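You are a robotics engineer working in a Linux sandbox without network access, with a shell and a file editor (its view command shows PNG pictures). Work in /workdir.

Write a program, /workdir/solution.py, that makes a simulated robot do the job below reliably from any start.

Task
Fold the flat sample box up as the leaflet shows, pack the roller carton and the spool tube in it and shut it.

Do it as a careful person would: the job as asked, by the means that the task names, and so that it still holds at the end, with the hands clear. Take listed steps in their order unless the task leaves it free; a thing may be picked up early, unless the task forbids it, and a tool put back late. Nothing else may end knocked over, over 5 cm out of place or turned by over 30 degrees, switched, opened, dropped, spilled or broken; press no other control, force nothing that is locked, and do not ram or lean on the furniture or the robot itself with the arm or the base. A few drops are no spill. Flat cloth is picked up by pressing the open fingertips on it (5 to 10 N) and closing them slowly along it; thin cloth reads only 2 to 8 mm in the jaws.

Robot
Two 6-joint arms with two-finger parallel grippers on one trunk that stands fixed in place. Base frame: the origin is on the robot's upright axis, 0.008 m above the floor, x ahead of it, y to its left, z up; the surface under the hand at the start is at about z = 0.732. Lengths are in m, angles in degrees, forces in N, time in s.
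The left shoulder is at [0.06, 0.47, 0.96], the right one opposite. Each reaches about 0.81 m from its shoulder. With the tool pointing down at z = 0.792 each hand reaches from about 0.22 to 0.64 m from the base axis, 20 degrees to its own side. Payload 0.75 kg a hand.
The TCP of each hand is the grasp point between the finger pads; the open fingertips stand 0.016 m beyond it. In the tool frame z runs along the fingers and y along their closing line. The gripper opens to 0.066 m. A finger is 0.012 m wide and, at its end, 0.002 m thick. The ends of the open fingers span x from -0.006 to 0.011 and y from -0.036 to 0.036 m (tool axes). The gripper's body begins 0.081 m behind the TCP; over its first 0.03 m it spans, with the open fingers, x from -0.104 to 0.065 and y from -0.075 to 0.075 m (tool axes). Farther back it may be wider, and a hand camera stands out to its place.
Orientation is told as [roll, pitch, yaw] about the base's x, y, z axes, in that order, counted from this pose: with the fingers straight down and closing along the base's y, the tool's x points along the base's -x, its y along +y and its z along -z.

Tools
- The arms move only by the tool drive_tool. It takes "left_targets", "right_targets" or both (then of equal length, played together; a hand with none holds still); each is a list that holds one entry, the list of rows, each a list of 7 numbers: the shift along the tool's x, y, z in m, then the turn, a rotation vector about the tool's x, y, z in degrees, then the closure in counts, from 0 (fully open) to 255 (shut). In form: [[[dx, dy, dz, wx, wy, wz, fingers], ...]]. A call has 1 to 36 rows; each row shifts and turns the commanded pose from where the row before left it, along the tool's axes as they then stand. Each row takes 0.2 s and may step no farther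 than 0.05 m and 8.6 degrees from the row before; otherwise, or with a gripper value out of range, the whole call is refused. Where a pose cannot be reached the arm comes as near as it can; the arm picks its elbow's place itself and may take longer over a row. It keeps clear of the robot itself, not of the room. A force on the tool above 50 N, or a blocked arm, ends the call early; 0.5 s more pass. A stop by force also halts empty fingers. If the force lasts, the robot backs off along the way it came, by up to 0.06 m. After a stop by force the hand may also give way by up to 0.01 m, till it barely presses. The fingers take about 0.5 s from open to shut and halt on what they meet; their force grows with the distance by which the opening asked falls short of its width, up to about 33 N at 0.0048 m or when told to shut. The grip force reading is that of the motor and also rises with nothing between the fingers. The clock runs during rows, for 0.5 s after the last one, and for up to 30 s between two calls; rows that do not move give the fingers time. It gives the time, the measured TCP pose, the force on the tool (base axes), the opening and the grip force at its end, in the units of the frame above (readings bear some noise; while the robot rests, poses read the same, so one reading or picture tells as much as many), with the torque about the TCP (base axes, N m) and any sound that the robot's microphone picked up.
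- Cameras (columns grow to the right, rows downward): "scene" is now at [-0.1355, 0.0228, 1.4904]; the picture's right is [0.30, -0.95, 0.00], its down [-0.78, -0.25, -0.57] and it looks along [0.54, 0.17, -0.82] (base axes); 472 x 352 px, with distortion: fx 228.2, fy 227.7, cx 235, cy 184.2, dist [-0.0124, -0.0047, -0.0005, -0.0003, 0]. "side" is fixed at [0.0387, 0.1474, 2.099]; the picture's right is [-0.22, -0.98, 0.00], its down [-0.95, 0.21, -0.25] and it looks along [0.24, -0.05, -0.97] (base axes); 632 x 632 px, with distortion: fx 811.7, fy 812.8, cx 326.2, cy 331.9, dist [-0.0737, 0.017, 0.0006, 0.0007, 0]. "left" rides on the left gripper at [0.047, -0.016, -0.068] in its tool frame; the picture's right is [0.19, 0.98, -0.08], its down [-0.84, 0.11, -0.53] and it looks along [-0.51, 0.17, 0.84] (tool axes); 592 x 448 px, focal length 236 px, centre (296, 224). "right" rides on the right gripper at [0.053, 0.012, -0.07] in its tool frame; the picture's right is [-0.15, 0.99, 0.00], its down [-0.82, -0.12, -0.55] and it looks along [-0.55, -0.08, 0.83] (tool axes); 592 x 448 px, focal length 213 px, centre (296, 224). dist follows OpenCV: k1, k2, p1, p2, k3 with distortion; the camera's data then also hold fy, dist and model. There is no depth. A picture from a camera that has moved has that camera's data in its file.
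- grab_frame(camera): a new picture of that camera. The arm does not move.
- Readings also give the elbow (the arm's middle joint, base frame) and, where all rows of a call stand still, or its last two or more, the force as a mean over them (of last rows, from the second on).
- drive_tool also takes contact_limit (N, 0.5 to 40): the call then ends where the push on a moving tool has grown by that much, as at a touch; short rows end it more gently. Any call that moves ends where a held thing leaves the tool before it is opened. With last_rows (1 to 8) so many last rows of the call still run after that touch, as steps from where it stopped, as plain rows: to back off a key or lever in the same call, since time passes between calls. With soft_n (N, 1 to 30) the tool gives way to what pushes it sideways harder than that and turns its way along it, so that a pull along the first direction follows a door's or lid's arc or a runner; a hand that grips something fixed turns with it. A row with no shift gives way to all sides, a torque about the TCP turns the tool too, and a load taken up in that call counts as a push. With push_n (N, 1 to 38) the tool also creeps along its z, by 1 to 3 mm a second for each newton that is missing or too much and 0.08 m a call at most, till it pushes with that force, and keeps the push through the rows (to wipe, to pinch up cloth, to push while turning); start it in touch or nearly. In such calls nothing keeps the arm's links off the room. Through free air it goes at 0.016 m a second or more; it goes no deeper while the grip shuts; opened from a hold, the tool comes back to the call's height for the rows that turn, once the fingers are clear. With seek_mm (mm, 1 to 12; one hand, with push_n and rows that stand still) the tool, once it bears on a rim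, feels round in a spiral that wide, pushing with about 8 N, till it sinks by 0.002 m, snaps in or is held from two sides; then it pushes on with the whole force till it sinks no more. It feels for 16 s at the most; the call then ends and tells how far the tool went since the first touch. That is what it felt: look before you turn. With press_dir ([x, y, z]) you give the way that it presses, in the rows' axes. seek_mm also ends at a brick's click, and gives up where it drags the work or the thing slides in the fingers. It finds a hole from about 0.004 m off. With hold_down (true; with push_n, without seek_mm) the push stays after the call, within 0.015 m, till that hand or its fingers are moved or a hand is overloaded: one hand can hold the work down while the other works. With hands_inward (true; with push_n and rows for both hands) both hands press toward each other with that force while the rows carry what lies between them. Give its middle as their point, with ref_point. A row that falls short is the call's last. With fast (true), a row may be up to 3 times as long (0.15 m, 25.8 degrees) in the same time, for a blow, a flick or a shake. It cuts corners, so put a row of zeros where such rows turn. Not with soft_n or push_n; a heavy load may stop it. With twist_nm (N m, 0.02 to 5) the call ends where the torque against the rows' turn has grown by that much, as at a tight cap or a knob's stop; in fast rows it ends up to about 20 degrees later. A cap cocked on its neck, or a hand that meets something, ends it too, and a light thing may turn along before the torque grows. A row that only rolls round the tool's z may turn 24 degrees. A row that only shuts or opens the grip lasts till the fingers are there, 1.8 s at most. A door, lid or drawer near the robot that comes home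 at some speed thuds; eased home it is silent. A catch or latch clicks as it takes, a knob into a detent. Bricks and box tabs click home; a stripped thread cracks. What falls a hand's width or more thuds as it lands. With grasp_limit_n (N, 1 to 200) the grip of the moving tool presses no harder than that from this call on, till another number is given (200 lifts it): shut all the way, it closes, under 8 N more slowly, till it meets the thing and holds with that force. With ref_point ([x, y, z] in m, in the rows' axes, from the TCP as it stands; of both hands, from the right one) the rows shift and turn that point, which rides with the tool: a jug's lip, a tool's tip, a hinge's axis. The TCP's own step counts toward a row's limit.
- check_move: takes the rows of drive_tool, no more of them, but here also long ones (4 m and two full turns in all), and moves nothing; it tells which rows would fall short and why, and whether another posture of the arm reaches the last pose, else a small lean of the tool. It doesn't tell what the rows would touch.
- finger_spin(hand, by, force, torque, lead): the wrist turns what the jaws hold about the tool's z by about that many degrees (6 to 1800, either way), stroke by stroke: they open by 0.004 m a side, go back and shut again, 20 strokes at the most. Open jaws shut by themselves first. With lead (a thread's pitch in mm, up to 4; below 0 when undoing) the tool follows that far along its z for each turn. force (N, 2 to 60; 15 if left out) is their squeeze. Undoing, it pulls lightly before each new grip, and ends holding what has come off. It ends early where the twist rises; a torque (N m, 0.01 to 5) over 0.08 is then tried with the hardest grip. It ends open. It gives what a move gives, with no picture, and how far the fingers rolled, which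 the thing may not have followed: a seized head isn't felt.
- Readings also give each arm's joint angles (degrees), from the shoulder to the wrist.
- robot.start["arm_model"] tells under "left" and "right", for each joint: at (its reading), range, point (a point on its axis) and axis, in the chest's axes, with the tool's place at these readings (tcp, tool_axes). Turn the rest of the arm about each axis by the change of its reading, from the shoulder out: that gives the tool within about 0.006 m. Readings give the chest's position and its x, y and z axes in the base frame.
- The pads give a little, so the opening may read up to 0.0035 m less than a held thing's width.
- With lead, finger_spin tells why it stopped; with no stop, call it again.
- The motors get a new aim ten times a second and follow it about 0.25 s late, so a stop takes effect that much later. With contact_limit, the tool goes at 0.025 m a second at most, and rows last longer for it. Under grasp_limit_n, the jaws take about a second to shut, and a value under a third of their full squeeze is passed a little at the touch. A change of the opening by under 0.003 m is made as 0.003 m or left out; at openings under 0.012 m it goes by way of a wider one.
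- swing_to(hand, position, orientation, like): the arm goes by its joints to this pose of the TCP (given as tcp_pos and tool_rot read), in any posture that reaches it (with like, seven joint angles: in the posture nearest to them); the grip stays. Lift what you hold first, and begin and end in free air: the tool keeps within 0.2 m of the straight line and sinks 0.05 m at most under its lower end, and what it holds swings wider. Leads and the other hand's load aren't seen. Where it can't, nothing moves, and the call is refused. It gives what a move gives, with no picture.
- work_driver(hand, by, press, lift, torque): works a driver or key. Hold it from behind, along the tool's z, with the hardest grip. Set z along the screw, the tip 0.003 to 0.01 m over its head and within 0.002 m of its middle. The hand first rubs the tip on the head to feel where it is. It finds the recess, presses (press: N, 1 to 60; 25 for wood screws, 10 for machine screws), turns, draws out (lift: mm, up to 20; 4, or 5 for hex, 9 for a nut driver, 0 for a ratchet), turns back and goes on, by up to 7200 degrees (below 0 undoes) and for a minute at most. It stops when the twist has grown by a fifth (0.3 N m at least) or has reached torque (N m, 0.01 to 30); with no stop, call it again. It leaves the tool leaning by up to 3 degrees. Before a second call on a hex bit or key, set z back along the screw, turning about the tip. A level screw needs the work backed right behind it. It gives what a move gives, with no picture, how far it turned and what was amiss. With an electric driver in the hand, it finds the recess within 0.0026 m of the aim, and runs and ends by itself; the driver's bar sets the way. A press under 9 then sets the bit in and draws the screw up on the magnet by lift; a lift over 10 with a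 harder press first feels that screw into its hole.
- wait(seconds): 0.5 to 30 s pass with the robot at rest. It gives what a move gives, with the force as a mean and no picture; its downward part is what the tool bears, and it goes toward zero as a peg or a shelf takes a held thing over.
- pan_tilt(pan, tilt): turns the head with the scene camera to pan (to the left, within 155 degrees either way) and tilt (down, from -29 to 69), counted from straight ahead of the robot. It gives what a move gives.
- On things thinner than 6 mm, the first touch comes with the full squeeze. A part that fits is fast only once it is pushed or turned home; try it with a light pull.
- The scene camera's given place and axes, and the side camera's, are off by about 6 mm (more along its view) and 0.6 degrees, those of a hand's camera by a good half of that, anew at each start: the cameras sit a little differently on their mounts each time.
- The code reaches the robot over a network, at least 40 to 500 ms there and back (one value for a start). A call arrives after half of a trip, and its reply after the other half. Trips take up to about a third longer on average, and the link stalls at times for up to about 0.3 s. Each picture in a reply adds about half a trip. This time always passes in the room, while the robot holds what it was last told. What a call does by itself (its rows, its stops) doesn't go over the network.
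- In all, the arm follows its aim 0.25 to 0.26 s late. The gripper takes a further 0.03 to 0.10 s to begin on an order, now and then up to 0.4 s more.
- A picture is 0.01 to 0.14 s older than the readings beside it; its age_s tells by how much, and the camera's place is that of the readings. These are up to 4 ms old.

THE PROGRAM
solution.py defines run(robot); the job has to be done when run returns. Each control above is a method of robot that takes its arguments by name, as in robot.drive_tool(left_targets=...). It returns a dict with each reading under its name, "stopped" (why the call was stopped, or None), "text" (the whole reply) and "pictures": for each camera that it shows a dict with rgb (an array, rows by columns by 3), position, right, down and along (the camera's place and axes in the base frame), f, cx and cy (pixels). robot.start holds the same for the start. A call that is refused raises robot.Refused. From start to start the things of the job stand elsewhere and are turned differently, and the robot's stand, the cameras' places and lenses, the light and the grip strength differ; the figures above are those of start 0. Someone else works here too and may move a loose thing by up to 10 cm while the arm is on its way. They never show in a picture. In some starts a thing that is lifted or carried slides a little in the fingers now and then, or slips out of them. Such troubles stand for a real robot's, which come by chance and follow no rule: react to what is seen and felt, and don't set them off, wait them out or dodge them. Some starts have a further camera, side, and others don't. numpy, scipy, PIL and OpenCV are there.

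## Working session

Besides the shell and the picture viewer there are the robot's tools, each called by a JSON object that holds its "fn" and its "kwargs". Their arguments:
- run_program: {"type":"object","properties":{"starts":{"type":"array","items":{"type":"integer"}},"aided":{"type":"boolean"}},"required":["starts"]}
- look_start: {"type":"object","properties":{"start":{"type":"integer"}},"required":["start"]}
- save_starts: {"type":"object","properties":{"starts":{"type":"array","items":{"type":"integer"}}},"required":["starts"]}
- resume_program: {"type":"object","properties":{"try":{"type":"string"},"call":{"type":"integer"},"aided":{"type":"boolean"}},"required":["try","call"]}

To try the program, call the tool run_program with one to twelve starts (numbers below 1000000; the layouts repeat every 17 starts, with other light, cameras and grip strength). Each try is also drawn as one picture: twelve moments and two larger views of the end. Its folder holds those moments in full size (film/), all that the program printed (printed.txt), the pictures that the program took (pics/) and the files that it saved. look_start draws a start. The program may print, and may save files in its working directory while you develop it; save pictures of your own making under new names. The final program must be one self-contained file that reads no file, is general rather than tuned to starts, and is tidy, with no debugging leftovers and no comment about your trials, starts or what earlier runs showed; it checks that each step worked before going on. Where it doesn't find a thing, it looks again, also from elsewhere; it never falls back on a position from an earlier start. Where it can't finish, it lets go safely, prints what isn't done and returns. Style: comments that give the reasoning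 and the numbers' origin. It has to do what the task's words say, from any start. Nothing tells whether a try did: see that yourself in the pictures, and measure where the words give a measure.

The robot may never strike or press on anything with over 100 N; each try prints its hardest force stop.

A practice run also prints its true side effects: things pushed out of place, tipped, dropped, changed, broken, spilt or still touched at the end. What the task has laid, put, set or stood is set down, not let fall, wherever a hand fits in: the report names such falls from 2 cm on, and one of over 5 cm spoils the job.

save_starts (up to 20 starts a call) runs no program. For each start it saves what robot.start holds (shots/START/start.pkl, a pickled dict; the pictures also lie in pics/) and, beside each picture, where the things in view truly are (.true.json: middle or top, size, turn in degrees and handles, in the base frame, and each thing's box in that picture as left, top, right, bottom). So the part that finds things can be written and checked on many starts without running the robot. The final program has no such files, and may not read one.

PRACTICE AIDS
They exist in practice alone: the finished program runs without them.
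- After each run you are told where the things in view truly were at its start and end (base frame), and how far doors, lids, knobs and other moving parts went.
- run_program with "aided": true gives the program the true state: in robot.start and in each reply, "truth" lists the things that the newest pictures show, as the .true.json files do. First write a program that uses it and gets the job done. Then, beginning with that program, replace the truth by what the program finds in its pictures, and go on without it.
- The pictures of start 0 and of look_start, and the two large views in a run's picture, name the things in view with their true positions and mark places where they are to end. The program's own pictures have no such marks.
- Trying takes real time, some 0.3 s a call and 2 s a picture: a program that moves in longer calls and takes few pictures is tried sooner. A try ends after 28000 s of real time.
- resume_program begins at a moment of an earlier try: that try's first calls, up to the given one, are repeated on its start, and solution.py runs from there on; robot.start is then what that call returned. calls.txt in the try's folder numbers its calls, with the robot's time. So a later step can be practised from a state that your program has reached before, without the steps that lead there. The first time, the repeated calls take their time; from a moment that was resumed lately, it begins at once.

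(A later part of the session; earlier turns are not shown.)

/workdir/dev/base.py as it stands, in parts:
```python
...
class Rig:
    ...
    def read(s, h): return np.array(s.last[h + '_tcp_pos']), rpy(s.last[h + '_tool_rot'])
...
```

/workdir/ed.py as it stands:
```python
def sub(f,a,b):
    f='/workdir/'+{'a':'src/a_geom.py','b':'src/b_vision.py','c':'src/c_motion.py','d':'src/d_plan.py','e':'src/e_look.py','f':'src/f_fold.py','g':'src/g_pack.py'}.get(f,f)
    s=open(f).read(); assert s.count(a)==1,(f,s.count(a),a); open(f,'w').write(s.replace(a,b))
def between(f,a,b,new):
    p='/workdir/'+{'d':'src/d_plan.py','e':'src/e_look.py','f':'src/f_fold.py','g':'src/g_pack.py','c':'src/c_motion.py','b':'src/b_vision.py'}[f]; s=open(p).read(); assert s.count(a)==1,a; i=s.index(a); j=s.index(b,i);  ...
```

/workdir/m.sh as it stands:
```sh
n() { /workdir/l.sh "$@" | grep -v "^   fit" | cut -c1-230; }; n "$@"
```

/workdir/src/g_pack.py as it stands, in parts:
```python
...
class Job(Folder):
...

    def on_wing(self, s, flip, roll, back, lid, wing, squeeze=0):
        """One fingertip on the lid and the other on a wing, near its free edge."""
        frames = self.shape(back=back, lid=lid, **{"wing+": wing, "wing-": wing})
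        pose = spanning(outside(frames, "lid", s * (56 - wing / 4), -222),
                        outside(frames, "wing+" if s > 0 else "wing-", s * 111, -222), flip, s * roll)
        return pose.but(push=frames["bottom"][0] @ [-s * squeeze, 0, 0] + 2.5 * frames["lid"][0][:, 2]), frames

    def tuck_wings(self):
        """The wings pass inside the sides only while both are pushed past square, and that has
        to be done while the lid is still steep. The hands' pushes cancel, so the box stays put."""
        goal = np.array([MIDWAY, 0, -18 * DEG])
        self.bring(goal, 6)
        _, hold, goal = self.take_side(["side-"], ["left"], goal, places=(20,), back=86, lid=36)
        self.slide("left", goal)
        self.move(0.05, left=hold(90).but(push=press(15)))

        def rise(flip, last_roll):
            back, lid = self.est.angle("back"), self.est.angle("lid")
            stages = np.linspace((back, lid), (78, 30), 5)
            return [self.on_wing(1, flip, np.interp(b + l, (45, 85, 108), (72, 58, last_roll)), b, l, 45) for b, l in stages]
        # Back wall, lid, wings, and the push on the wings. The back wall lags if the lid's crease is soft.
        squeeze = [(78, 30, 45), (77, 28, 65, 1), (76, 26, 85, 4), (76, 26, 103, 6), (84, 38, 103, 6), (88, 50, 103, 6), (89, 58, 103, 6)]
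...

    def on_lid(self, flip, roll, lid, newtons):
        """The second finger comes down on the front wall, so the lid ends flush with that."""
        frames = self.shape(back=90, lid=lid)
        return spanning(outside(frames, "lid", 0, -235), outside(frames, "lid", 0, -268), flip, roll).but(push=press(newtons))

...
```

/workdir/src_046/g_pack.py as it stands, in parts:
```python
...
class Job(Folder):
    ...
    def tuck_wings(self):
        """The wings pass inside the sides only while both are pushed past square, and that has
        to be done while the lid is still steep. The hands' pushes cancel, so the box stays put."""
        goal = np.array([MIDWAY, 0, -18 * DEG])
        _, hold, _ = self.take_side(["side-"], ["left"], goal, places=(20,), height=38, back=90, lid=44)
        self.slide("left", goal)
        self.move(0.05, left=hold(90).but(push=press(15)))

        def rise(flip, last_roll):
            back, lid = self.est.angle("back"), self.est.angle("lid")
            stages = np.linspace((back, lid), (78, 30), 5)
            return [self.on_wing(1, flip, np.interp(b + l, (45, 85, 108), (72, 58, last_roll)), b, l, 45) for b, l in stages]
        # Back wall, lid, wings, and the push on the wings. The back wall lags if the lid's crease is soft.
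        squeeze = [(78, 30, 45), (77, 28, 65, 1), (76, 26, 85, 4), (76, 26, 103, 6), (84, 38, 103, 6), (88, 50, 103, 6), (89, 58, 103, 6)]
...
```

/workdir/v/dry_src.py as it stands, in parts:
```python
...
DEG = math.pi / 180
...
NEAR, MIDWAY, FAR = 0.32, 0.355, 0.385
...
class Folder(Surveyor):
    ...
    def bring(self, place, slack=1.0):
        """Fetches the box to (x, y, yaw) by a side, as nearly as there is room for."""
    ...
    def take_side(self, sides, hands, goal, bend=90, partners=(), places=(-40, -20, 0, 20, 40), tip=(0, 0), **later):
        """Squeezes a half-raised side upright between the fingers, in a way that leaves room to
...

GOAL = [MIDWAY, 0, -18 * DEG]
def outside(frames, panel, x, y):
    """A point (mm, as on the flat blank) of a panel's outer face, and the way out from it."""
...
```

```bash
cd /workdir; python3 - <<'EOF'
from ed import *
old=open('src_046/g_pack.py').read()
new=old[old.index('    def on_wing('):old.index('    def on_lid(')]
between('g','    def on_wing(','    def on_lid(',new)
sub('g','GOAL = [MIDWAY, 0, -18 * DEG]\n','')
sub('g','''        _, hold, _ = self.take_side(["side-"], ["left"], goal, places=(20,), height=38, back=90, lid=44)
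''','''        self.bring(goal, 6)
        _, hold, goal = self.take_side(["side-"], ["left"], goal, places=(20,), back=86, lid=36)
''')
EOF
sed -n '/def tuck_wings/,/def on_lid/p' src/g_pack.py | sed -n '8,32p'; ./m.sh 122 164 050_start11 | cut -c1-160
```

```text
        self.move(0.05, left=hold(90).but(push=press(15)))

        def rise(flip, last_roll):
            back, lid = self.est.angle("back"), self.est.angle("lid")
            stages = np.linspace((back, lid), (78, 30), 5)
            return [self.on_wing(1, flip, np.interp(b + l, (45, 85, 108), (72, 58, last_roll)), b, l, 45) for b, l in stages]
        # Back wall, lid, wings, and the push on the wings. The back wall lags if the lid's crease is soft.
        squeeze = [(78, 30, 45), (77, 28, 65, 1), (76, 26, 85, 4), (76, 26, 103, 6), (84, 38, 103, 6), (88, 50, 103, 6), (89, 58, 103, 6)]
        touched = ("lid", "wing+", "wing-")
        _, *far = self.choose("raise the lid", itertools.product(["right"], FLIPS, (45, 55, 35)),
                              lambda _, *way: rise(*way) + [self.on_wing(1, *way, 90, 62, 100)], touched,
                              dislike=lambda _, flip, roll: abs(roll - 50) / 100)
        path = [pose for pose, _ in rise(*far)]
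        self.travel("right", path[0].back(0.025), touched)
        self.look(*HANDS)
        path = [pose for pose, _ in rise(*far)]
        soft = self.est.angle("lid") - 12
        for crease, angle in (("back", 78 - 0.7 * soft), ("lid", 30 + soft), ("back ear+", 85), ("back ear-", 85)):
            self.est.expect(crease, angle, 6)
        self.move(0.05, right=path)
        self.withdraw("left", 0.07, 0.024)
        _, *near = self.choose("reach the near wing", itertools.product(["left"], FLIPS, (5, -5, 15)),
                               lambda _, *way: [self.on_wing(-1, *way, *s) for s in squeeze[::3]],
                               touched, self.on_wing(1, *far, *squeeze[3])[:1])
        self.travel("left", self.on_wing(-1, *near, 76, 26, 45)[0].back(0.04), touched)
122 wa t250
CHECKPOINT 3 050_start11 122 t250
STEP 3 fold up the second side
123 R b[23 -93 105] e[2.0 2.4 2.3] F[-0 -0 1] w64.5
126 R b[-6 -61 107] e[0.5 -1.1 -0.5] F[3 4 -1] w64.5
129 R b[-165 -230 241] e[-0.7 1.5 1.6] F[1 2 0] w64.5
130 sw t262 L b[-113 531 252] e[-2.2 -0.3 12.8] F[1 0 -1] w64.8
131 L b[13 72 104] e[-3.9 -1.5 1.7] F[-5 5 -0] w64.8
134 L b[5 30 108] e[0.8 -1.1 -0.4] F[-1 1 0] w64.8
  plan lever up a side right 40 side+ -1 25 0 |  0s
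137 L b[-112 529 238] e[-2.3 -1.8 -0.9] F[3 -0 1] w64.8
138 R b[106 -22 19] e[0.8 -0.3 1.4] F[-4 -3 1] w64.5
140 R b[105 -23 -0] e[-0.3 -1.0 0.3] F[-1 -1 11] w64.0
141 R b[106 -23 -0] e[2.1 -1.2 -0.0] F[5 4 2] w61.0
142 R b[104 -24 -0] e[0.4 -2.8 -0.8] F[6 6 16] w60.5
143 R b[94 -26 7] e[-7.3 -4.1 -4.1] F[4 4 36] w43.0  side+=4
144 R b[90 -26 15] e[-5.7 -4.1 -4.4] F[2 2 21] w43.0
145 R b[96 -24 9] e[-5.3 -1.9 -2.6] F[-4 -5 12] w45.0
146 R b[105 -22 15] e[-1.4 -0.0 -0.8] F[-2 -4 1] w66.0 box [366 -77 741] -3 t0
147 R b[94 -23 65] e[0.2 -1.2 0.5] F[4 4 -2] w66.0
148 R b[0 -52 208] e[-1.1 0.5 -0.7] F[3 3 0] w66.0
  plan lever up a side right 40 side+ -1 25 0 |  0s
151 R b[105 -21 22] e[-0.8 0.2 1.0] F[-4 -4 1] w66.0
153 R b[105 -22 -0] e[-0.8 -0.7 0.0] F[-4 -3 11] w65.8
154 R b[106 -23 -0] e[2.3 -1.0 -0.1] F[6 5 2] w61.0
155 R b[104 -25 -0] e[-0.4 -3.4 -0.8] F[7 6 15] w60.2
156 R b[99 -26 9] e[-2.2 -4.7 -2.1] F[12 9 38] w55.5 box [363 -78 741] -5 t0 side+=28
157 R b[96 -29 16] e[0.2 -7.6 -3.2] F[5 3 25] w43.5 box [358 -78 741] -6 t0 side+=44
158 R b[101 -28 9] e[-0.1 -6.8 -2.2] F[-2 -6 12] w43.7  side+=14
159 R b[105 -21 16] e[-1.4 0.3 0.4] F[-3 -3 1] w66.0 box [348 -75 741] -5 t0
160 R b[93 -22 64] e[-0.4 -0.6 -0.6] F[4 3 -3] w66.0
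161 R b[2 -53 208] e[-0.7 -0.6 -0.7] F[3 3 -0] w66.0
  plan take a side left 0.3 side- 1 40 -20 | reach=12 deck=-13 card=6 3s
MISHAP 163 there is no room to take a side @ second_side>raise_side>take_side>choose
164 R b[25 -68 276] e[-1.8 -0.2 -0.8] F[0 -0 -2] w66.0
```

```bash
cd /workdir && wc src/*.py
```

```text
   249   1391   9803 src/a_geom.py
   364   2501  18750 src/b_vision.py
   171   1078   8444 src/c_motion.py
   172   1005   8529 src/d_plan.py
   376   2604  21151 src/e_look.py
   562   4277  33632 src/f_fold.py
   345   2242  19380 src/g_pack.py
  2239  15098 119689 total
```

```bash
cd /workdir && cat src/f_fold.py
```

```text
# ---------------------------------------------------------------- folding

SIDES = ((1, "+"), (-1, "-"))
FLIPS = (1, -1)          # the two ways round in which a hand can take the same hold
KEEPS = 0.58             # the share of a bend that a crease keeps, when it is held for some seconds
# How far ahead the box lies: the far side is in reach only when the box is near, and the hand
# clears the robot's deck at the near side only when the box is far.
NEAR, MIDWAY, FAR = 0.32, 0.355, 0.385
OVERBEND = 130           # a crease goes no farther than 135 degrees


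def press(newtons):
    return (0, 0, -newtons)


def carried(pose, here, there):
    """The pose of a hand that goes with the box from one place to another."""
    turn = rz(there[2] - here[2])
    return Pose([*there[:2], 0] + turn @ (pose.tip - [*here[:2], 0]), turn @ pose.axes, pose.opening, turn @ pose.push)


class Folder(Surveyor):
    """The leaflet's steps. Each goes by the crease angles as last seen, so it can be tried again."""

    def __init__(self, robot):
        super().__init__(robot)
        self.aside, self.slips = 0.0, 0

    def require(self, **least):
        for crease, degrees in least.items():
            if self.est.angle(crease) < degrees:
                raise Stuck(f"the {crease} stays at {self.est.angle(crease):.0f} degrees")

    def rolled(self):
        return self.est.angle("top") + self.est.angle("inner")

    def shape(self, place=None, **degrees):
        """The panels' frames as they are, but for these creases and, if given, the box's place."""
        angles = {**self.est.angles(), **{c: a * DEG for c, a in degrees.items()}}
        x, y, yaw = self.place() if place is None else place
        return folded(angles, np.array([x, y, self.bench() + CARD / 2]), rz(yaw))

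    def raised_sides(self):
        """Those that are steep enough for a finger to get under them."""
        return [side for side in ("side+", "side-") if self.est.angle(side) > 27]

    def station(self, x):
        """Where the box is worked on: between the shoulders, this far ahead."""
        return np.array([x, self.aside, 0])

    def choose_station(self):
        """Square before the robot, or as little aside as keeps the blank 20 mm off the leaflet."""
        def room(aside):
            return min(from_solid(self.obstacles["leaflet"], placed(EDGE_POINT, (FAR, aside, 0), self.bench())).min(), 0.02)
        self.aside = max(np.arange(-8, 9) * 0.005, key=lambda aside: room(aside) - abs(aside) / 4)

    def pinch(self, hand, pose):
        self.move(0.05, rest=4, grasp_limit_n=HARD, **{hand: [pose, pose.but(opening=SHUT)]})
        if not 0.8 * MM < self.est.opening[hand] < CARD + 3 * MM:
            raise Stuck("the fingers have missed the card")

    def slide(self, hand, place):
        """Takes the box, which this hand has by a side, to (x, y, yaw). That side is lifted a
        little, as the soft arm would trail far behind if it pressed the card on the bench."""
        here, pose = self.place(), self.aim(hand).but()
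        if not np.allclose(place, here):
            way = [carried(pose, here, at).but(2 * MM * EZ) for at in np.linspace(here, place, 5)]
            self.move(0.06, rest=1, **{hand: way + [carried(pose, here, place)]})
            self.est.x[self.est.at["place"]] = place
            self.est.loosen_box()

    def tipped(self, pose, y, degrees, place=None):
        """The pose of a hand that goes with the box as that tips about a line across it at y (mm)."""
        R, t = self.shape(place)["bottom"]
        turn, pivot = rot(degrees * DEG * R[:, 0]), t + y * MM * R[:, 1]
        return Pose(pivot + turn @ (pose.tip - pivot), turn @ pose.axes, pose.opening)

    def bring(self, place, slack=1.0):
        """Fetches the box to (x, y, yaw) by a side, as nearly as there is room for."""
        for wider in (1, 2, 3):
            if (abs(wrap(place - self.place())) < max(slack, wider) * np.array([0.008, 0.011, 3 * DEG])).all():
                return
            for hand in HANDS:
                if self.aim(hand).push.any():
                    self.withdraw(hand, 0.07)
            angles = {side: self.est.angle(side) for side in self.raised_sides()}
            try:
                hand, _, goal = self.take_side(angles, HANDS, place)
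            except Cramped:
                return
            self.slide(hand, goal)
            self.withdraw(hand, opening=0.04)
            for side, angle in angles.items():
                self.est.expect(side, angle, 3)
            self.inspect(hand)

    def best_place(self, x, options, path_of, touched, dislike=None, trouble=0.0, **holds):
        """Where, near the station x, a step has the most room, and so has a hand that holds the
        box at the pose given for it. The box may stay where it is if that adds less risk than
        the trouble of moving it."""
        here, least = self.place(), 1e9

        def ease(place, start=self.station(x)):
            nonlocal least
            self.est.x[self.est.at["place"]] = place
            card = card_points(self.est.frames())
            gaps = [from_solid(planes, card).min() for planes in self.obstacles.values()]
            gaps.append(0.035 - self.off_bench(card[CARD_PANEL == 0]).max())
            cost = 3 * np.linalg.norm((place - start) * [1, 1, 0.25]) + np.exp(-np.array(gaps) / (6 * MM)).sum()
            cost += sum(self.risk(hand, [(carried(pose, here, place), self.est.frames())], NAMES) for hand, pose in holds.items())
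            cost += self.safest(options, path_of, touched, (), dislike, least + trouble + 0.01 - cost)[1]
            least = min(least, cost)
            return -cost
        steps = np.array([0.012, 0.012, 4 * DEG])
        place, best = climb(ease, self.station(x), steps, 1)
        if best < -1:
            # Between the deck and the leaflet, the best place may lie beyond worse ones.
            around = self.station(x) + np.array(list(itertools.product((-4, -2, 0, 2), (-2.5, 0, 2.5), (-2.5, 0, 2.5)))) * steps
            place, best = climb(ease, max([place, *around], key=ease), steps, 1)
        return here if ease(here, here) > best - trouble else place

    def arrange(self, what, x, options, path_of, touched, dislike=None):
        """Chooses a way of doing a step, after moving the box if that is worth it."""
        options = list(options)
        if self.raised_sides() and self.safest(options, path_of, touched, (), dislike, 0.5)[0] is None:
            self.bring(self.best_place(x, options, path_of, touched, dislike, trouble=0.4))
        return self.choose(what, options, path_of, touched, (), dislike)

    def bear_down(self, hand, pose, newtons):
        self.move(0.05, **{hand: [pose.but(5 * MM * EZ)] + [pose.but(push=press(k * newtons)) for k in (0, 0.3, 0.6, 1)]})

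    def lever(self, x, sides):
        """One stroke at a side that lies too flat for a finger to get under it. One finger pins
        the bottom 12 mm from the crease, the other squeezes the side's cut edge, and the hand
        tilts inward, so no net force shoves the light blank."""
        def span(side):
            return (12 + 48 * math.cos(self.est.angle(side) * DEG)) * MM

        def pose(side, flip, along, lean, tilt, width, height=0, inset=12):
            _, at, out, _ = PANELS[side]
            hinge = np.cross(out, EZ)
            axes = rot(tilt * DEG * hinge) @ rot(lean * DEG * out) @ aimed(-EZ, flip * out)
            height += 1.5 + 5 * abs(math.sin(lean * DEG))
            return on_panel(self.est.frames()["bottom"], at / MM - inset * out + along * hinge + height * EZ, axes, width, -flip)

        def path(_, top, side, *hold):
            return [(pose(side, *hold, tilt, OPEN if tilt < 0 else span(side) - 2 * MM),
                     self.shape(**{side: self.est.angle(side) + max(tilt, 0)})) for tilt in (-3, top / 2, top)]

        def dislike(hand, top, side, flip, along, lean):
            return ((40 - top) / 20 + abs(along) / 500 + abs(lean) / (40 if self.est.angle(side) < 8 else 200)
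                    + 0.2 * (hand != self.busy))
        # Tilted by over 40 degrees, the sharp fingertip would dig into the card.
        hand, top, *hold = self.arrange(
            "lever up a side", x, itertools.product(HANDS, (40, 32), sides, FLIPS, (-50, -25, 0, 25, 50), (0, -10, 10, -20, 20)),
            path, ("bottom", *sides), dislike)
        angle, width = self.est.angle(hold[0]), span(hold[0])
        self.take_turn(hand)
        self.travel(hand, pose(*hold, -3.5, OPEN, 18 + 48 * math.sin(angle * DEG), 14))
        self.look(hand)
        # The pinning finger slides while the jaws close, so it presses hard only after that.
        self.bear_down(hand, pose(*hold, -3.5, OPEN, 0, 14), 10)
        self.move(0.05, rest=2, **{hand: pose(*hold, -3.5, width + MM, 0, 13).but(push=press(10))})
        self.move(0.05, rest=3, **{hand: [pose(*hold, -2, width + MM, 0, 13).but(push=press(n)) for n in (25, 40)]})
        # The edge is lifted by friction, so a stiff crease needs a hard squeeze, and the pin must
        # stand that. The arm gives more in some postures than in others, hence the force reading.
        grip, pin = ((15, 32), (21, 37), (26, 40), (11, 30))[self.slips % 4]

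        def stroke(tilt, newtons):
            return pose(*hold, tilt, width - (1.5 + 0.1 * tilt) * MM).but(
                opening=width - 16 * MM, push=press(40 + (newtons - bearing) / 0.7))
        bearing = np.clip(self.force[hand][2], 13, 33)
        self.move(0.05, grasp_limit_n=grip, **{hand: [stroke(tilt, pin) for tilt in [-2.5] * 7 + list(range(0, 21, 4))]})
        # From here on the press adds to the squeeze, and would pull the pin along.
        self.move(0.05, rest=12, grasp_limit_n=0.7 * grip, **{hand: [stroke(tilt, 44 - 0.7 * tilt) for tilt in range(24, top + 1, 4)]})
        # If the jaws have closed as far as they were told, they have slipped off the flat side.
        reached = angle + (14 if angle < 15 and self.est.opening[hand] < width - 13 * MM else top - 5)
        self.move(0.05, **{hand: stroke(20, 0).but(push=press(14))})
        self.move(0.05, grasp_limit_n=HARD,
                  **{hand: [pose(*hold, 15, opening, height) for opening, height in ((width - 4 * MM, 3), (OPEN, 6))]})
        self.withdraw(hand)
        self.est.expect(hold[0], max(KEEPS * reached, angle), 8)
        self.inspect(hand, 0)
        self.slips += self.est.angle(hold[0]) < angle + 5

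    def on_side(self, side, flip, along, lean, angle=90, opening=SHUT, place=None):
        """A pinch deep down a side; once the back is up, at its rim, above what may lie in the box."""
        _, at, out, _ = PANELS[side]
        height = 38 if self.est.angle("back") > 25 else 16
        return on_panel(self.shape(place, **{side: angle})[side], at / MM + height * out + along * EY,
                        rz(lean * DEG) @ aimed(-out, flip * EZ), opening)

    def take_side(self, sides, hands, goal, bend=90, partners=(), places=(-40, -20, 0, 20, 40), tip=(0, 0), **later):
        """Squeezes a half-raised side upright between the fingers, in a way that leaves room to
        bend it on, to slide the box to the goal, and to tip it or to set later crease angles there. Gives
        the hand, its pose for any angle of the side, and how far it can take the box."""
        def astride(side, *hold):
            outward = 0.024 * math.cos(self.est.angle(side) * DEG)
            return pose(side, *hold, 90, 0.024 + 1.8 * outward).but(
                self.est.box_pose()[1] @ PANELS[side][2] * outward - 0.6 * outward * EZ)

        def path(_, share, side, *hold):
            there = here + share * miss
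            stops = [(here, 90), (here, bend), ((here + there) / 2, 90), (there, 90)]
            return ([(astride(side, *hold), self.shape())]
                    + [(pose(side, *hold, angle, CARD, at), self.shape(at, **{side: angle})) for at, angle in stops]
                    + [(self.tipped(pose(side, *hold, 90, CARD, there), *tip, there), self.shape(there, **{side: 90}, **later))])

        def dislike(hand, share, side, flip, along, lean):
            return 1.5 * (1 - share) + abs(along) / 300 + abs(lean) / 300 + 0.2 * (hand != self.busy)
        pose, here, miss = self.on_side, self.place(), wrap(goal - self.place())
        hand, share, *hold = self.choose(
            "take a side", itertools.product(hands, (1, 0.6, 0.3), sides, FLIPS, places, (0, -10, 10, -20, 20, -30, 30, -45, 45)),
            path, ("bottom", *sides), partners, dislike)
        self.take_turn(hand)
        self.travel(hand, astride(*hold).but((self.bench() + 0.073 - pose(*hold).tip[2]) * EZ))
        self.look(hand)
        self.move(0.05, **{hand: astride(*hold)})
        self.move(0.025, rest=3, **{hand: pose(*hold, 90)})
        self.est.expect(hold[0], 88, 6)
        if not 0.8 * MM < self.est.opening[hand] < 10 * MM:
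            raise Stuck("the fingers have missed a side")
        return hand, functools.partial(pose, *hold), here + share * miss

    def raise_side(self, to_do):
        """Levers up a side, whichever has more room, until it can be pinched and overbent. The
        first is done where the blank lies; from then on it is a handle to move the blank by."""
        for _ in range(8):
            low = [side for side in ("side+", "side-") if self.est.angle(side) < 62]
            if len(low) < to_do:
                return
            side = max(low, key=self.est.angle)
            x, next_x = (NEAR, FAR) if side == "side+" else (FAR, NEAR)
            if side not in self.raised_sides():
                self.lever(x, [s for s in low if s == side or self.est.angle(side) < 8])
                continue
            hand, pose, goal = self.take_side([side], HANDS, self.station(next_x if len(low) > 1 else MIDWAY), OVERBEND)
            self.move(0.05, **{hand: [pose(110), pose(OVERBEND)]})
            self.call("wait", seconds=7)
            self.move(0.05, **{hand: [pose(110), pose(90)]})
            self.slide(hand, goal)
            self.est.expect(side, KEEPS * OVERBEND, 8)
            self.withdraw(hand, opening=0.045)
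            self.inspect(hand)
        raise Stuck("a side does not stay up")

    def holding_down(self, hand, places, work, x=0):
        """How to stand both open fingertips on the flat card, at one of these places along it,
        clear of the other hand's work. Gives a function for that pose."""
        def pose(y, yaw, lean):
            return on_panel(self.est.frames()["bottom"], (x, y, 1.5 + 5 * abs(math.sin(lean * DEG))),
                            rz(yaw * DEG) @ ry(lean * DEG) @ DOWN, 0.04)
        flat = [n for n in NAMES if all(frames[n][0][2, 2] > 0.98 for _, frames in work)]
        work = [work[0], work[len(work) // 2], work[-1]]
        _, *hold = self.choose(
            "hold the box down", itertools.product([hand], places, range(0, 360, 15), (0, -15, 15, -25, 25, -35, 35)),
            lambda _, *hold: [(pose(*hold), frames) for _, frames in work], flat, [p for p, _ in work],
< truncated lines 260-319 >
...elf.bring(self.station(MIDWAY), 3)
        for s, tag in SIDES:
            grips = [(s * 116, way * 105, (s > 0) * 180 + s * way * slant) for slant in (-10, 0, 15, 30)]
            stands = [{}, {"side" + tag: (85, 85)}, {"side" + tag: (95, 88)}]
            if self.est.angle(end + " ear" + tag) < KEEPS * OVERBEND - 18:
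                self.bend(hand, end + " ear" + tag, grips, OVERBEND, stands, MIDWAY, places, 12)
        self.withdraw(other(hand))

    def hold_far_side(self, options, work, touched, dislike, last, tip=(0, 0)):
        """The right hand takes the box to where the left one's work has room, and keeps clear of
        that work's last pose. Gives its pose for any angle of the side."""
        place = functools.partial(self.best_place, FAR, options, work, touched, dislike, 0.2)
        _, hold, _ = self.take_side(["side+"], ["right"], place(right=self.on_side("side+", -1, -20, -30)), 90, [last], (-40, -20), tip)
        self.slide("right", place(right=self.aim("right")))
        return hold

    def raise_front(self):
        """The right hand tips the blank by its far side, so that one finger of the left hand gets
        under the inner wall's edge. That finger walks the whole front up, close to the held side."""
        edge, tip = PANELS["inner"][3][:, 1].max() / MM - 2, (-160, 6)

        def shape(wall, roll, tilt):
            return self.shape(front=wall, top=0.6 * roll, inner=0.4 * roll)

        def pose(flip, x, heading, wall, roll, tilt):
            R, t = folded({"front": wall * DEG, "top": 0.6 * roll * DEG, "inner": 0.4 * roll * DEG})["inner"]
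            # Until the panel is steeper than the finger, its edge rides on the finger's face.
            # The tip stays 6 mm over the bench, on which it would jam.
            slope = max(wall + roll, 90 - tilt) * DEG
            rim = R @ [x, edge, -1.5] + t / MM
            point = rim - min(27, (rim[2] - 4.5) / math.sin(slope)) * rx(slope) @ EY
            axes = rz(heading * DEG) @ rx(-tilt * DEG) @ aimed(-EZ, flip * EY)
            # Of the roll's two creases, the one that gives first stays the softer one. That must be
            # the lower one, so the finger pushes near it and drags the wall straight.
            push = R @ ([0, np.interp(roll, (25, 50), (0, 7)), 11] if wall > 90 else [0, min(wall / 15 - 3, 0), min(wall / 8, 3)])
            frame = self.est.frames()["bottom"]
            return on_panel(frame, point, axes, 0.056 if wall < 15 else 0.036, flip).but(push=frame[0] @ push)

        def stages():
            wall, roll = max(self.est.angle("front"), 9), max(self.rolled(), 8)
            later = [(20, 12, 45), (35, 15, 45), (50, 15, 45), (65, 15, 40), (80, 15, 35), (90, 20, 30),
                     (92, 35, 30), (92, 50, 28), (92, 70, 25)]
            return [(wall, roll, 45)] + [(w, max(r, roll), tilt) for w, r, tilt in later if w > wall]

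        def work(_, *grip):
            return [(pose(*grip, *s), shape(*s)) for s in stages()[:1] + stages()[::-3][::-1]]

        def dislike(_, flip, x, heading):
            return (60 - x) / 50 + abs(heading) / 100
        options = list(itertools.product(["left"], FLIPS, (60, 45, 30), (0, -20, 20)))
        touched = ("bottom", "front", "top", "inner", "front ear+", "front ear-")
        hold = self.hold_far_side(options, work, touched, dislike, pose(1, 60, 0, *stages()[-1]), tip)
        _, *grip = self.choose("raise the front wall", options, work, touched, [self.aim("right")], dislike)
        outward = self.est.box_pose()[1][:, 1]
        self.travel("left", pose(*grip, *stages()[0]).but(0.035 * outward + 0.02 * EZ))
        self.look(*HANDS)
        first, *path = [pose(*grip, *s) for s in stages()]
        self.move(0.04, left=first.but(0.035 * outward), right=self.tipped(hold(90), tip[0], tip[1] * (self.est.angle("front") < 9)))
        self.move(0.03, left=first.but())
        self.move(0.03, left=first, right=[hold(92), hold(92).but(push=press(25))])
        for crease, angle in (("front", 50), ("top", 20), ("inner", 6)):
            self.est.expect(crease, angle, 8)
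        self.move(0.05, rest=10, left=path, right=[hold(92).but(push=press(25) - [0.5, 0.5, 0] * p.push) for p in path])
        self.move(0.06, left=[p.but() for p in path[::-1][:7]], right=hold(90).but(push=press(10)))
        self.withdraw("left")
        self.withdraw("right", 0.06, 0.04)
        self.est.expect("side+", KEEPS * OVERBEND, 3)
        self.take_turn("left")
        self.inspect("left", 40)
        self.require(front=30)

    def raise_back(self):
        """The left hand tips the box forward, so that the right one can take the flap by its
        faces. A push would fold the lid's crease, the weaker one. So the flap is pulled up and
        over, and bent back a little: both keep the lid straight."""
        def shape(back, lid, flap):
            return self.shape(back=back, lid=lid, flap=flap)

        def pose(flip, slant, x, back, lid, flap, pull=0):
            frames = shape(back, lid, flap)
            return on_panel(frames["flap"], (x, -280, 0), aimed(rz(slant * DEG) @ EY, flip * EZ),
                            SHUT).but(push=-pull * frames["lid"][0][:, 1])

        def astride(*grip):
            """Where the flap is once the box is tipped. The lid then sags by 3 degrees."""
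            back, lid, flap = map(self.est.angle, ("back", "lid", "flap"))
            return self.tipped(pose(*grip, back + tip[1] / 6, lid, flap), *tip).but(opening=0.06)
        # The flap has to be 0.1 m high for the hand's rail to clear the bench.
        tip = (74, min(self.est.angle("back") * 0.6 + self.est.angle("lid") * 0.45 - 18, 0))
        rise = [(21, 8, -10, 6), (28, 10, -13, 12), (42, 10, -14, 11), (60, 10, -14, 9), (75, 10, -14, 8), (92, 16, -14, 9)]
        fall = [(80, 8, 0, 2), (68, 5, 0, 0), (56, 3, 0, 0)]

        def work(_, *grip):
            return [(p, shape(*rise[0][:3])) for p in (astride(*grip).back(0.045), astride(*grip))] + [
                (pose(*grip, *s), shape(*s[:3])) for s in rise]

        def dislike(_, flip, slant, x):
            return abs(slant) / 200 + abs(x) / 100
        options, touched = list(itertools.product(["right"], FLIPS, (0, -10, -20, -30), (0, -20, -40))), ("lid", "flap")
        goal = self.best_place(FAR, options, work, touched, dislike, 0.1, left=self.on_side("side-", -1, 0, 0))
        _, hold, goal = self.take_side(["side-"], ["left"], goal, places=(0, 20), tip=tip)
        self.slide("left", goal)
        _, *grip = self.choose("raise the back", options, work, touched, (), dislike)
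        down = self.holding_down("left", (-10, 10), work("right", *grip), 0.75 * grip[2])
        self.travel("right", astride(*grip).back(0.045))
        self.look(*HANDS)
        self.move(0.04, rest=2, left=[self.tipped(hold(90), tip[0], k * tip[1]) for k in (0.5, 1)])
        self.move(0.04, right=astride(*grip))
        self.pinch("right", astride(*grip).but(opening=0.02))
        self.withdraw("left", 0.07, 0.03)
        self.travel("left", down().back(0.1))
        rise = [s for s in rise if s[0] > self.est.angle("back")] or rise[-1:]
        self.move(0.06, left=down().back(0.035))
        self.move(0.04, left=down().but(5 * MM * EZ), right=pose(*grip, *rise[0][:3]))
        self.bear_down("left", down(), 33)
        for crease, angle in (("back", 46), ("lid", 6), ("flap", 0)):
            self.est.expect(crease, angle, 8)
        path = [pose(*grip, *s) for s in rise]
        self.move(0.05, right=path, left=[down().but(push=press(33) - [0.5, 0.5, 0] * p.push) for p in path])
        for _, tag in SIDES:
            self.est.expect("back ear" + tag, 85, 4)
        self.call("wait", seconds=20)
        self.move(0.06, right=[pose(*grip, *s) for s in fall], left=down().but(push=press(30)))
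        self.withdraw("right", opening=0.03)
        self.take_turn("right")
        self.inspect("right", -100)
        self.require(back=25)

    def bend_wing(self, s, degrees, stands):
        grips = [(s * 106, y, 90 + s * slant) for slant in (25, 35, 45, 60) for y in (-228, -205)]
        self.bend("right", "wing+" if s > 0 else "wing-", grips, degrees, stands, FAR, (10, 25), 28)

    def fold_wings(self):
        """Wings and flap are bent only a little past square: their spring holds the lid shut."""
        for s, tag in SIDES:
            if self.est.angle("wing" + tag) < KEEPS * 103 - 18:
                self.bend_wing(s, 103, [{}, {"back": (None, 55)}])
        if self.est.angle("flap") < KEEPS * 93 - 18:
            self.bend("right", "flap", [(1.1 * slant, -280, 90 + slant) for slant in (0, -20, -30, -40, -50)], 93,
                      [{"back": (None, a), "lid": (None, 0)} for a in (50, 45, 40, 35, 30)], FAR, (10, 25), 28)
        self.withdraw("left", 0.08)
        self.bring(np.array([FAR, 0, -5 * DEG]), 2.5)
        self.press_front()

    def on_inner_wall(self, wall, roll, axes, opening, finger, x=0):
        """One fingertip on the outside of the inner wall, 8 mm short of its tab's edge, with the
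        front wall at one angle and the two creases above it at another, taken together."""
        R, t = folded({"front": wall * DEG, "top": roll * DEG / 2, "inner": roll * DEG / 2})["inner"]
        point = R @ [x, 170, -1.5] + t / MM
        push = R[:, 2] * (1.5 + roll / 20) if roll <= 90 else (0, (roll - 90) / 25, -8)
        frame = self.est.frames()["bottom"]
        return on_panel(frame, point, axes, opening, finger).but(push=frame[0] @ push)

    def roll_front(self):
        """While a side leans outward, its ear sticks up and jams the inner wall. So the right
        hand holds the far side upright, and the left one's spare finger pushes the near side in."""
        hand, x = "left", -47

        def pose(flip, wall, roll, heading, dip, lean, opening):
            """One finger on the inner wall; the other lies toward this heading, and dips."""
            closing = rz(heading * DEG) @ ry(dip * DEG) @ EX
            along = rot(lean * DEG * closing) @ rz(heading * DEG) @ ry(dip * DEG) @ -EZ
            if opening is None:
                opening = (86 + x) / math.cos(dip * DEG) * MM
            return self.on_inner_wall(wall, roll, aimed(along, flip * closing), opening, -flip, x)

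        def stages():
            """Up to where the inner wall lies level, 10 mm over the ears; there the side is pushed
            in. Then down, and round till the spare finger stands outside the front wall."""
            wall, roll = self.est.angle("front"), min(self.rolled(), 120)
            later = [((wall + 88) / 2, (roll + 60) / 2, 180, 18, 18, OPEN), (88, 60, 180, 25, 15, OPEN),
                     (88, 72, 180, 25, 10, OPEN), (88, 86, 180, 29, 10, OPEN), (88, 86, 180, 29, 10, None),
                     (88, 103, 180, 20, 5, None), (88, 120, 180, 10, 0, None), (88, 135, 180, 3, 0, None),
                     (88, 135, 180, 0, 0, OPEN), (88, 135, 150, -4, 0, OPEN), (88, 135, 120, -8, 0, OPEN),
                     (88, 135, 90, -12, 0, OPEN), (90, 135, 90, -12, 0, 0.047), (90, 150, 90, -12, 0, 0.039)]
            return [(max(wall - 22, 18), roll - 8, 180, 8, 15, OPEN)] + [(w + r - max(r, roll), max(r, roll), *rest) for w, r, *rest in later]

        def work(_, flip):
            return [(pose(flip, *s), self.shape(front=s[0], top=s[1] / 2, inner=s[1] / 2)) for s in stages()[::2]]
        options = list(itertools.product([hand], FLIPS))
        touched = ("bottom", "front", "top", "inner", "front ear+", "front ear-", "side-")
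        hold = self.hold_far_side(options, work, touched, None, pose(1, *stages()[-1]))
        self.move(0.05, right=hold(89).but(push=press(14)))
        self.est.expect("front", self.est.angle("front") - 4, 6)      # the far ear has come down on it
        _, flip = self.choose("roll the front wall", options, work, touched, [self.aim("right")])
        self.travel(hand, pose(flip, *stages()[0]).back(0.025))
        self.look("right", hand)
        path = [pose(flip, *s) for s in stages()]
        for crease, angle in (("front", 50), ("top", 55), ("inner", max(self.est.angle("inner"), 22))):
            self.est.expect(crease, angle, 8)
        self.move(0.04, rest=2, left=path[:5])
        # Too high, the spare finger would pass over the side; too low, the ears would stay caught.
        level = [p.but(np.clip(-self.lag(hand)[2], -0.008, 0.005) * EZ, push=p.push) for p in path[4:6]]
        self.move(0.04, rest=7, left=level[:1] * 2 + level[1:])
        self.move(0.04, rest=2, left=path[6:])
        if self.lag(hand)[2] > 0.014:
            raise Stuck("an ear is in the way of the inner wall")
        self.est.expect("inner", 50, 8)
        # The hand leans, so that the squeeze lifts the inner wall's tabs over the bottom to their
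        # slots. Each squeeze softens the crease that resists this.
        home = pose(flip, 90, 180, 90, -12, 0, 0.017)
        self.sounds.clear()
        for _ in range(4):
            self.move(0.02, rest=12, grasp_limit_n=HARD, left=home.but(0.012 * EZ, SHUT))
            self.move(0.02, right=hold(91).but(push=press(14)))
            for grip, newtons in ((12, 15), (12, 30), (12, 45), (8, 40), (5, 25)):
                self.move(0.02, rest=3, grasp_limit_n=grip, left=home.but(0.005 * EZ, SHUT, press(newtons)))
                if "".join(self.sounds).count("click") > 1:
                    break
            if "click" in "".join(self.sounds):
                self.set_locked()
                break
            self.move(0.02, rest=4, grasp_limit_n=HARD, left=[home.but(0.008 * EZ, 0.03), pose(flip, 90, 158, 90, -12, 0, 0.033)])
        self.withdraw(hand, 0.07, 0.03)
        self.withdraw("right", 0.06, 0.03)
        self.take_turn(hand)
        self.inspect(hand, 30)
        self.require(front=80)

    def set_locked(self):
        self.locked = ("front", "top", "inner", "side+", "side-", "front ear+", "front ear-")
        for crease in self.locked:
            self.est.expect(crease, 89.5, 2)

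    def lock_front(self):
        if self.est.angle("front") < 36:
            self.raise_front()
        if self.est.angle("front") < 80:
            self.bring(self.station(MIDWAY), 4)
            self.roll_front()
        self.press_front()

    def press_front(self):
        """Presses on the rolled wall's top, so that the tabs are fully home."""
        def pose(_, flip, lean):
            return on_panel(self.est.frames()["bottom"], (0, 70.8, 50), rx(lean * DEG) @ aimed(-EZ, flip * EX), 0.05)
        self.take_turn("left")
        way = self.choose("press the front wall", itertools.product(["left"], FLIPS, (0, -10)),
                          lambda *way: [(pose(*way), self.shape())], NAMES, dislike=lambda _, flip, lean: -lean / 50)
        self.travel("left", pose(*way).but(0.03 * EZ))
        self.look("left")
        self.move(0.03, rest=10, left=[pose(*way).but(push=press(newtons)) for newtons in (0, 15, 35)])
        self.withdraw("left")
        self.set_locked()
```

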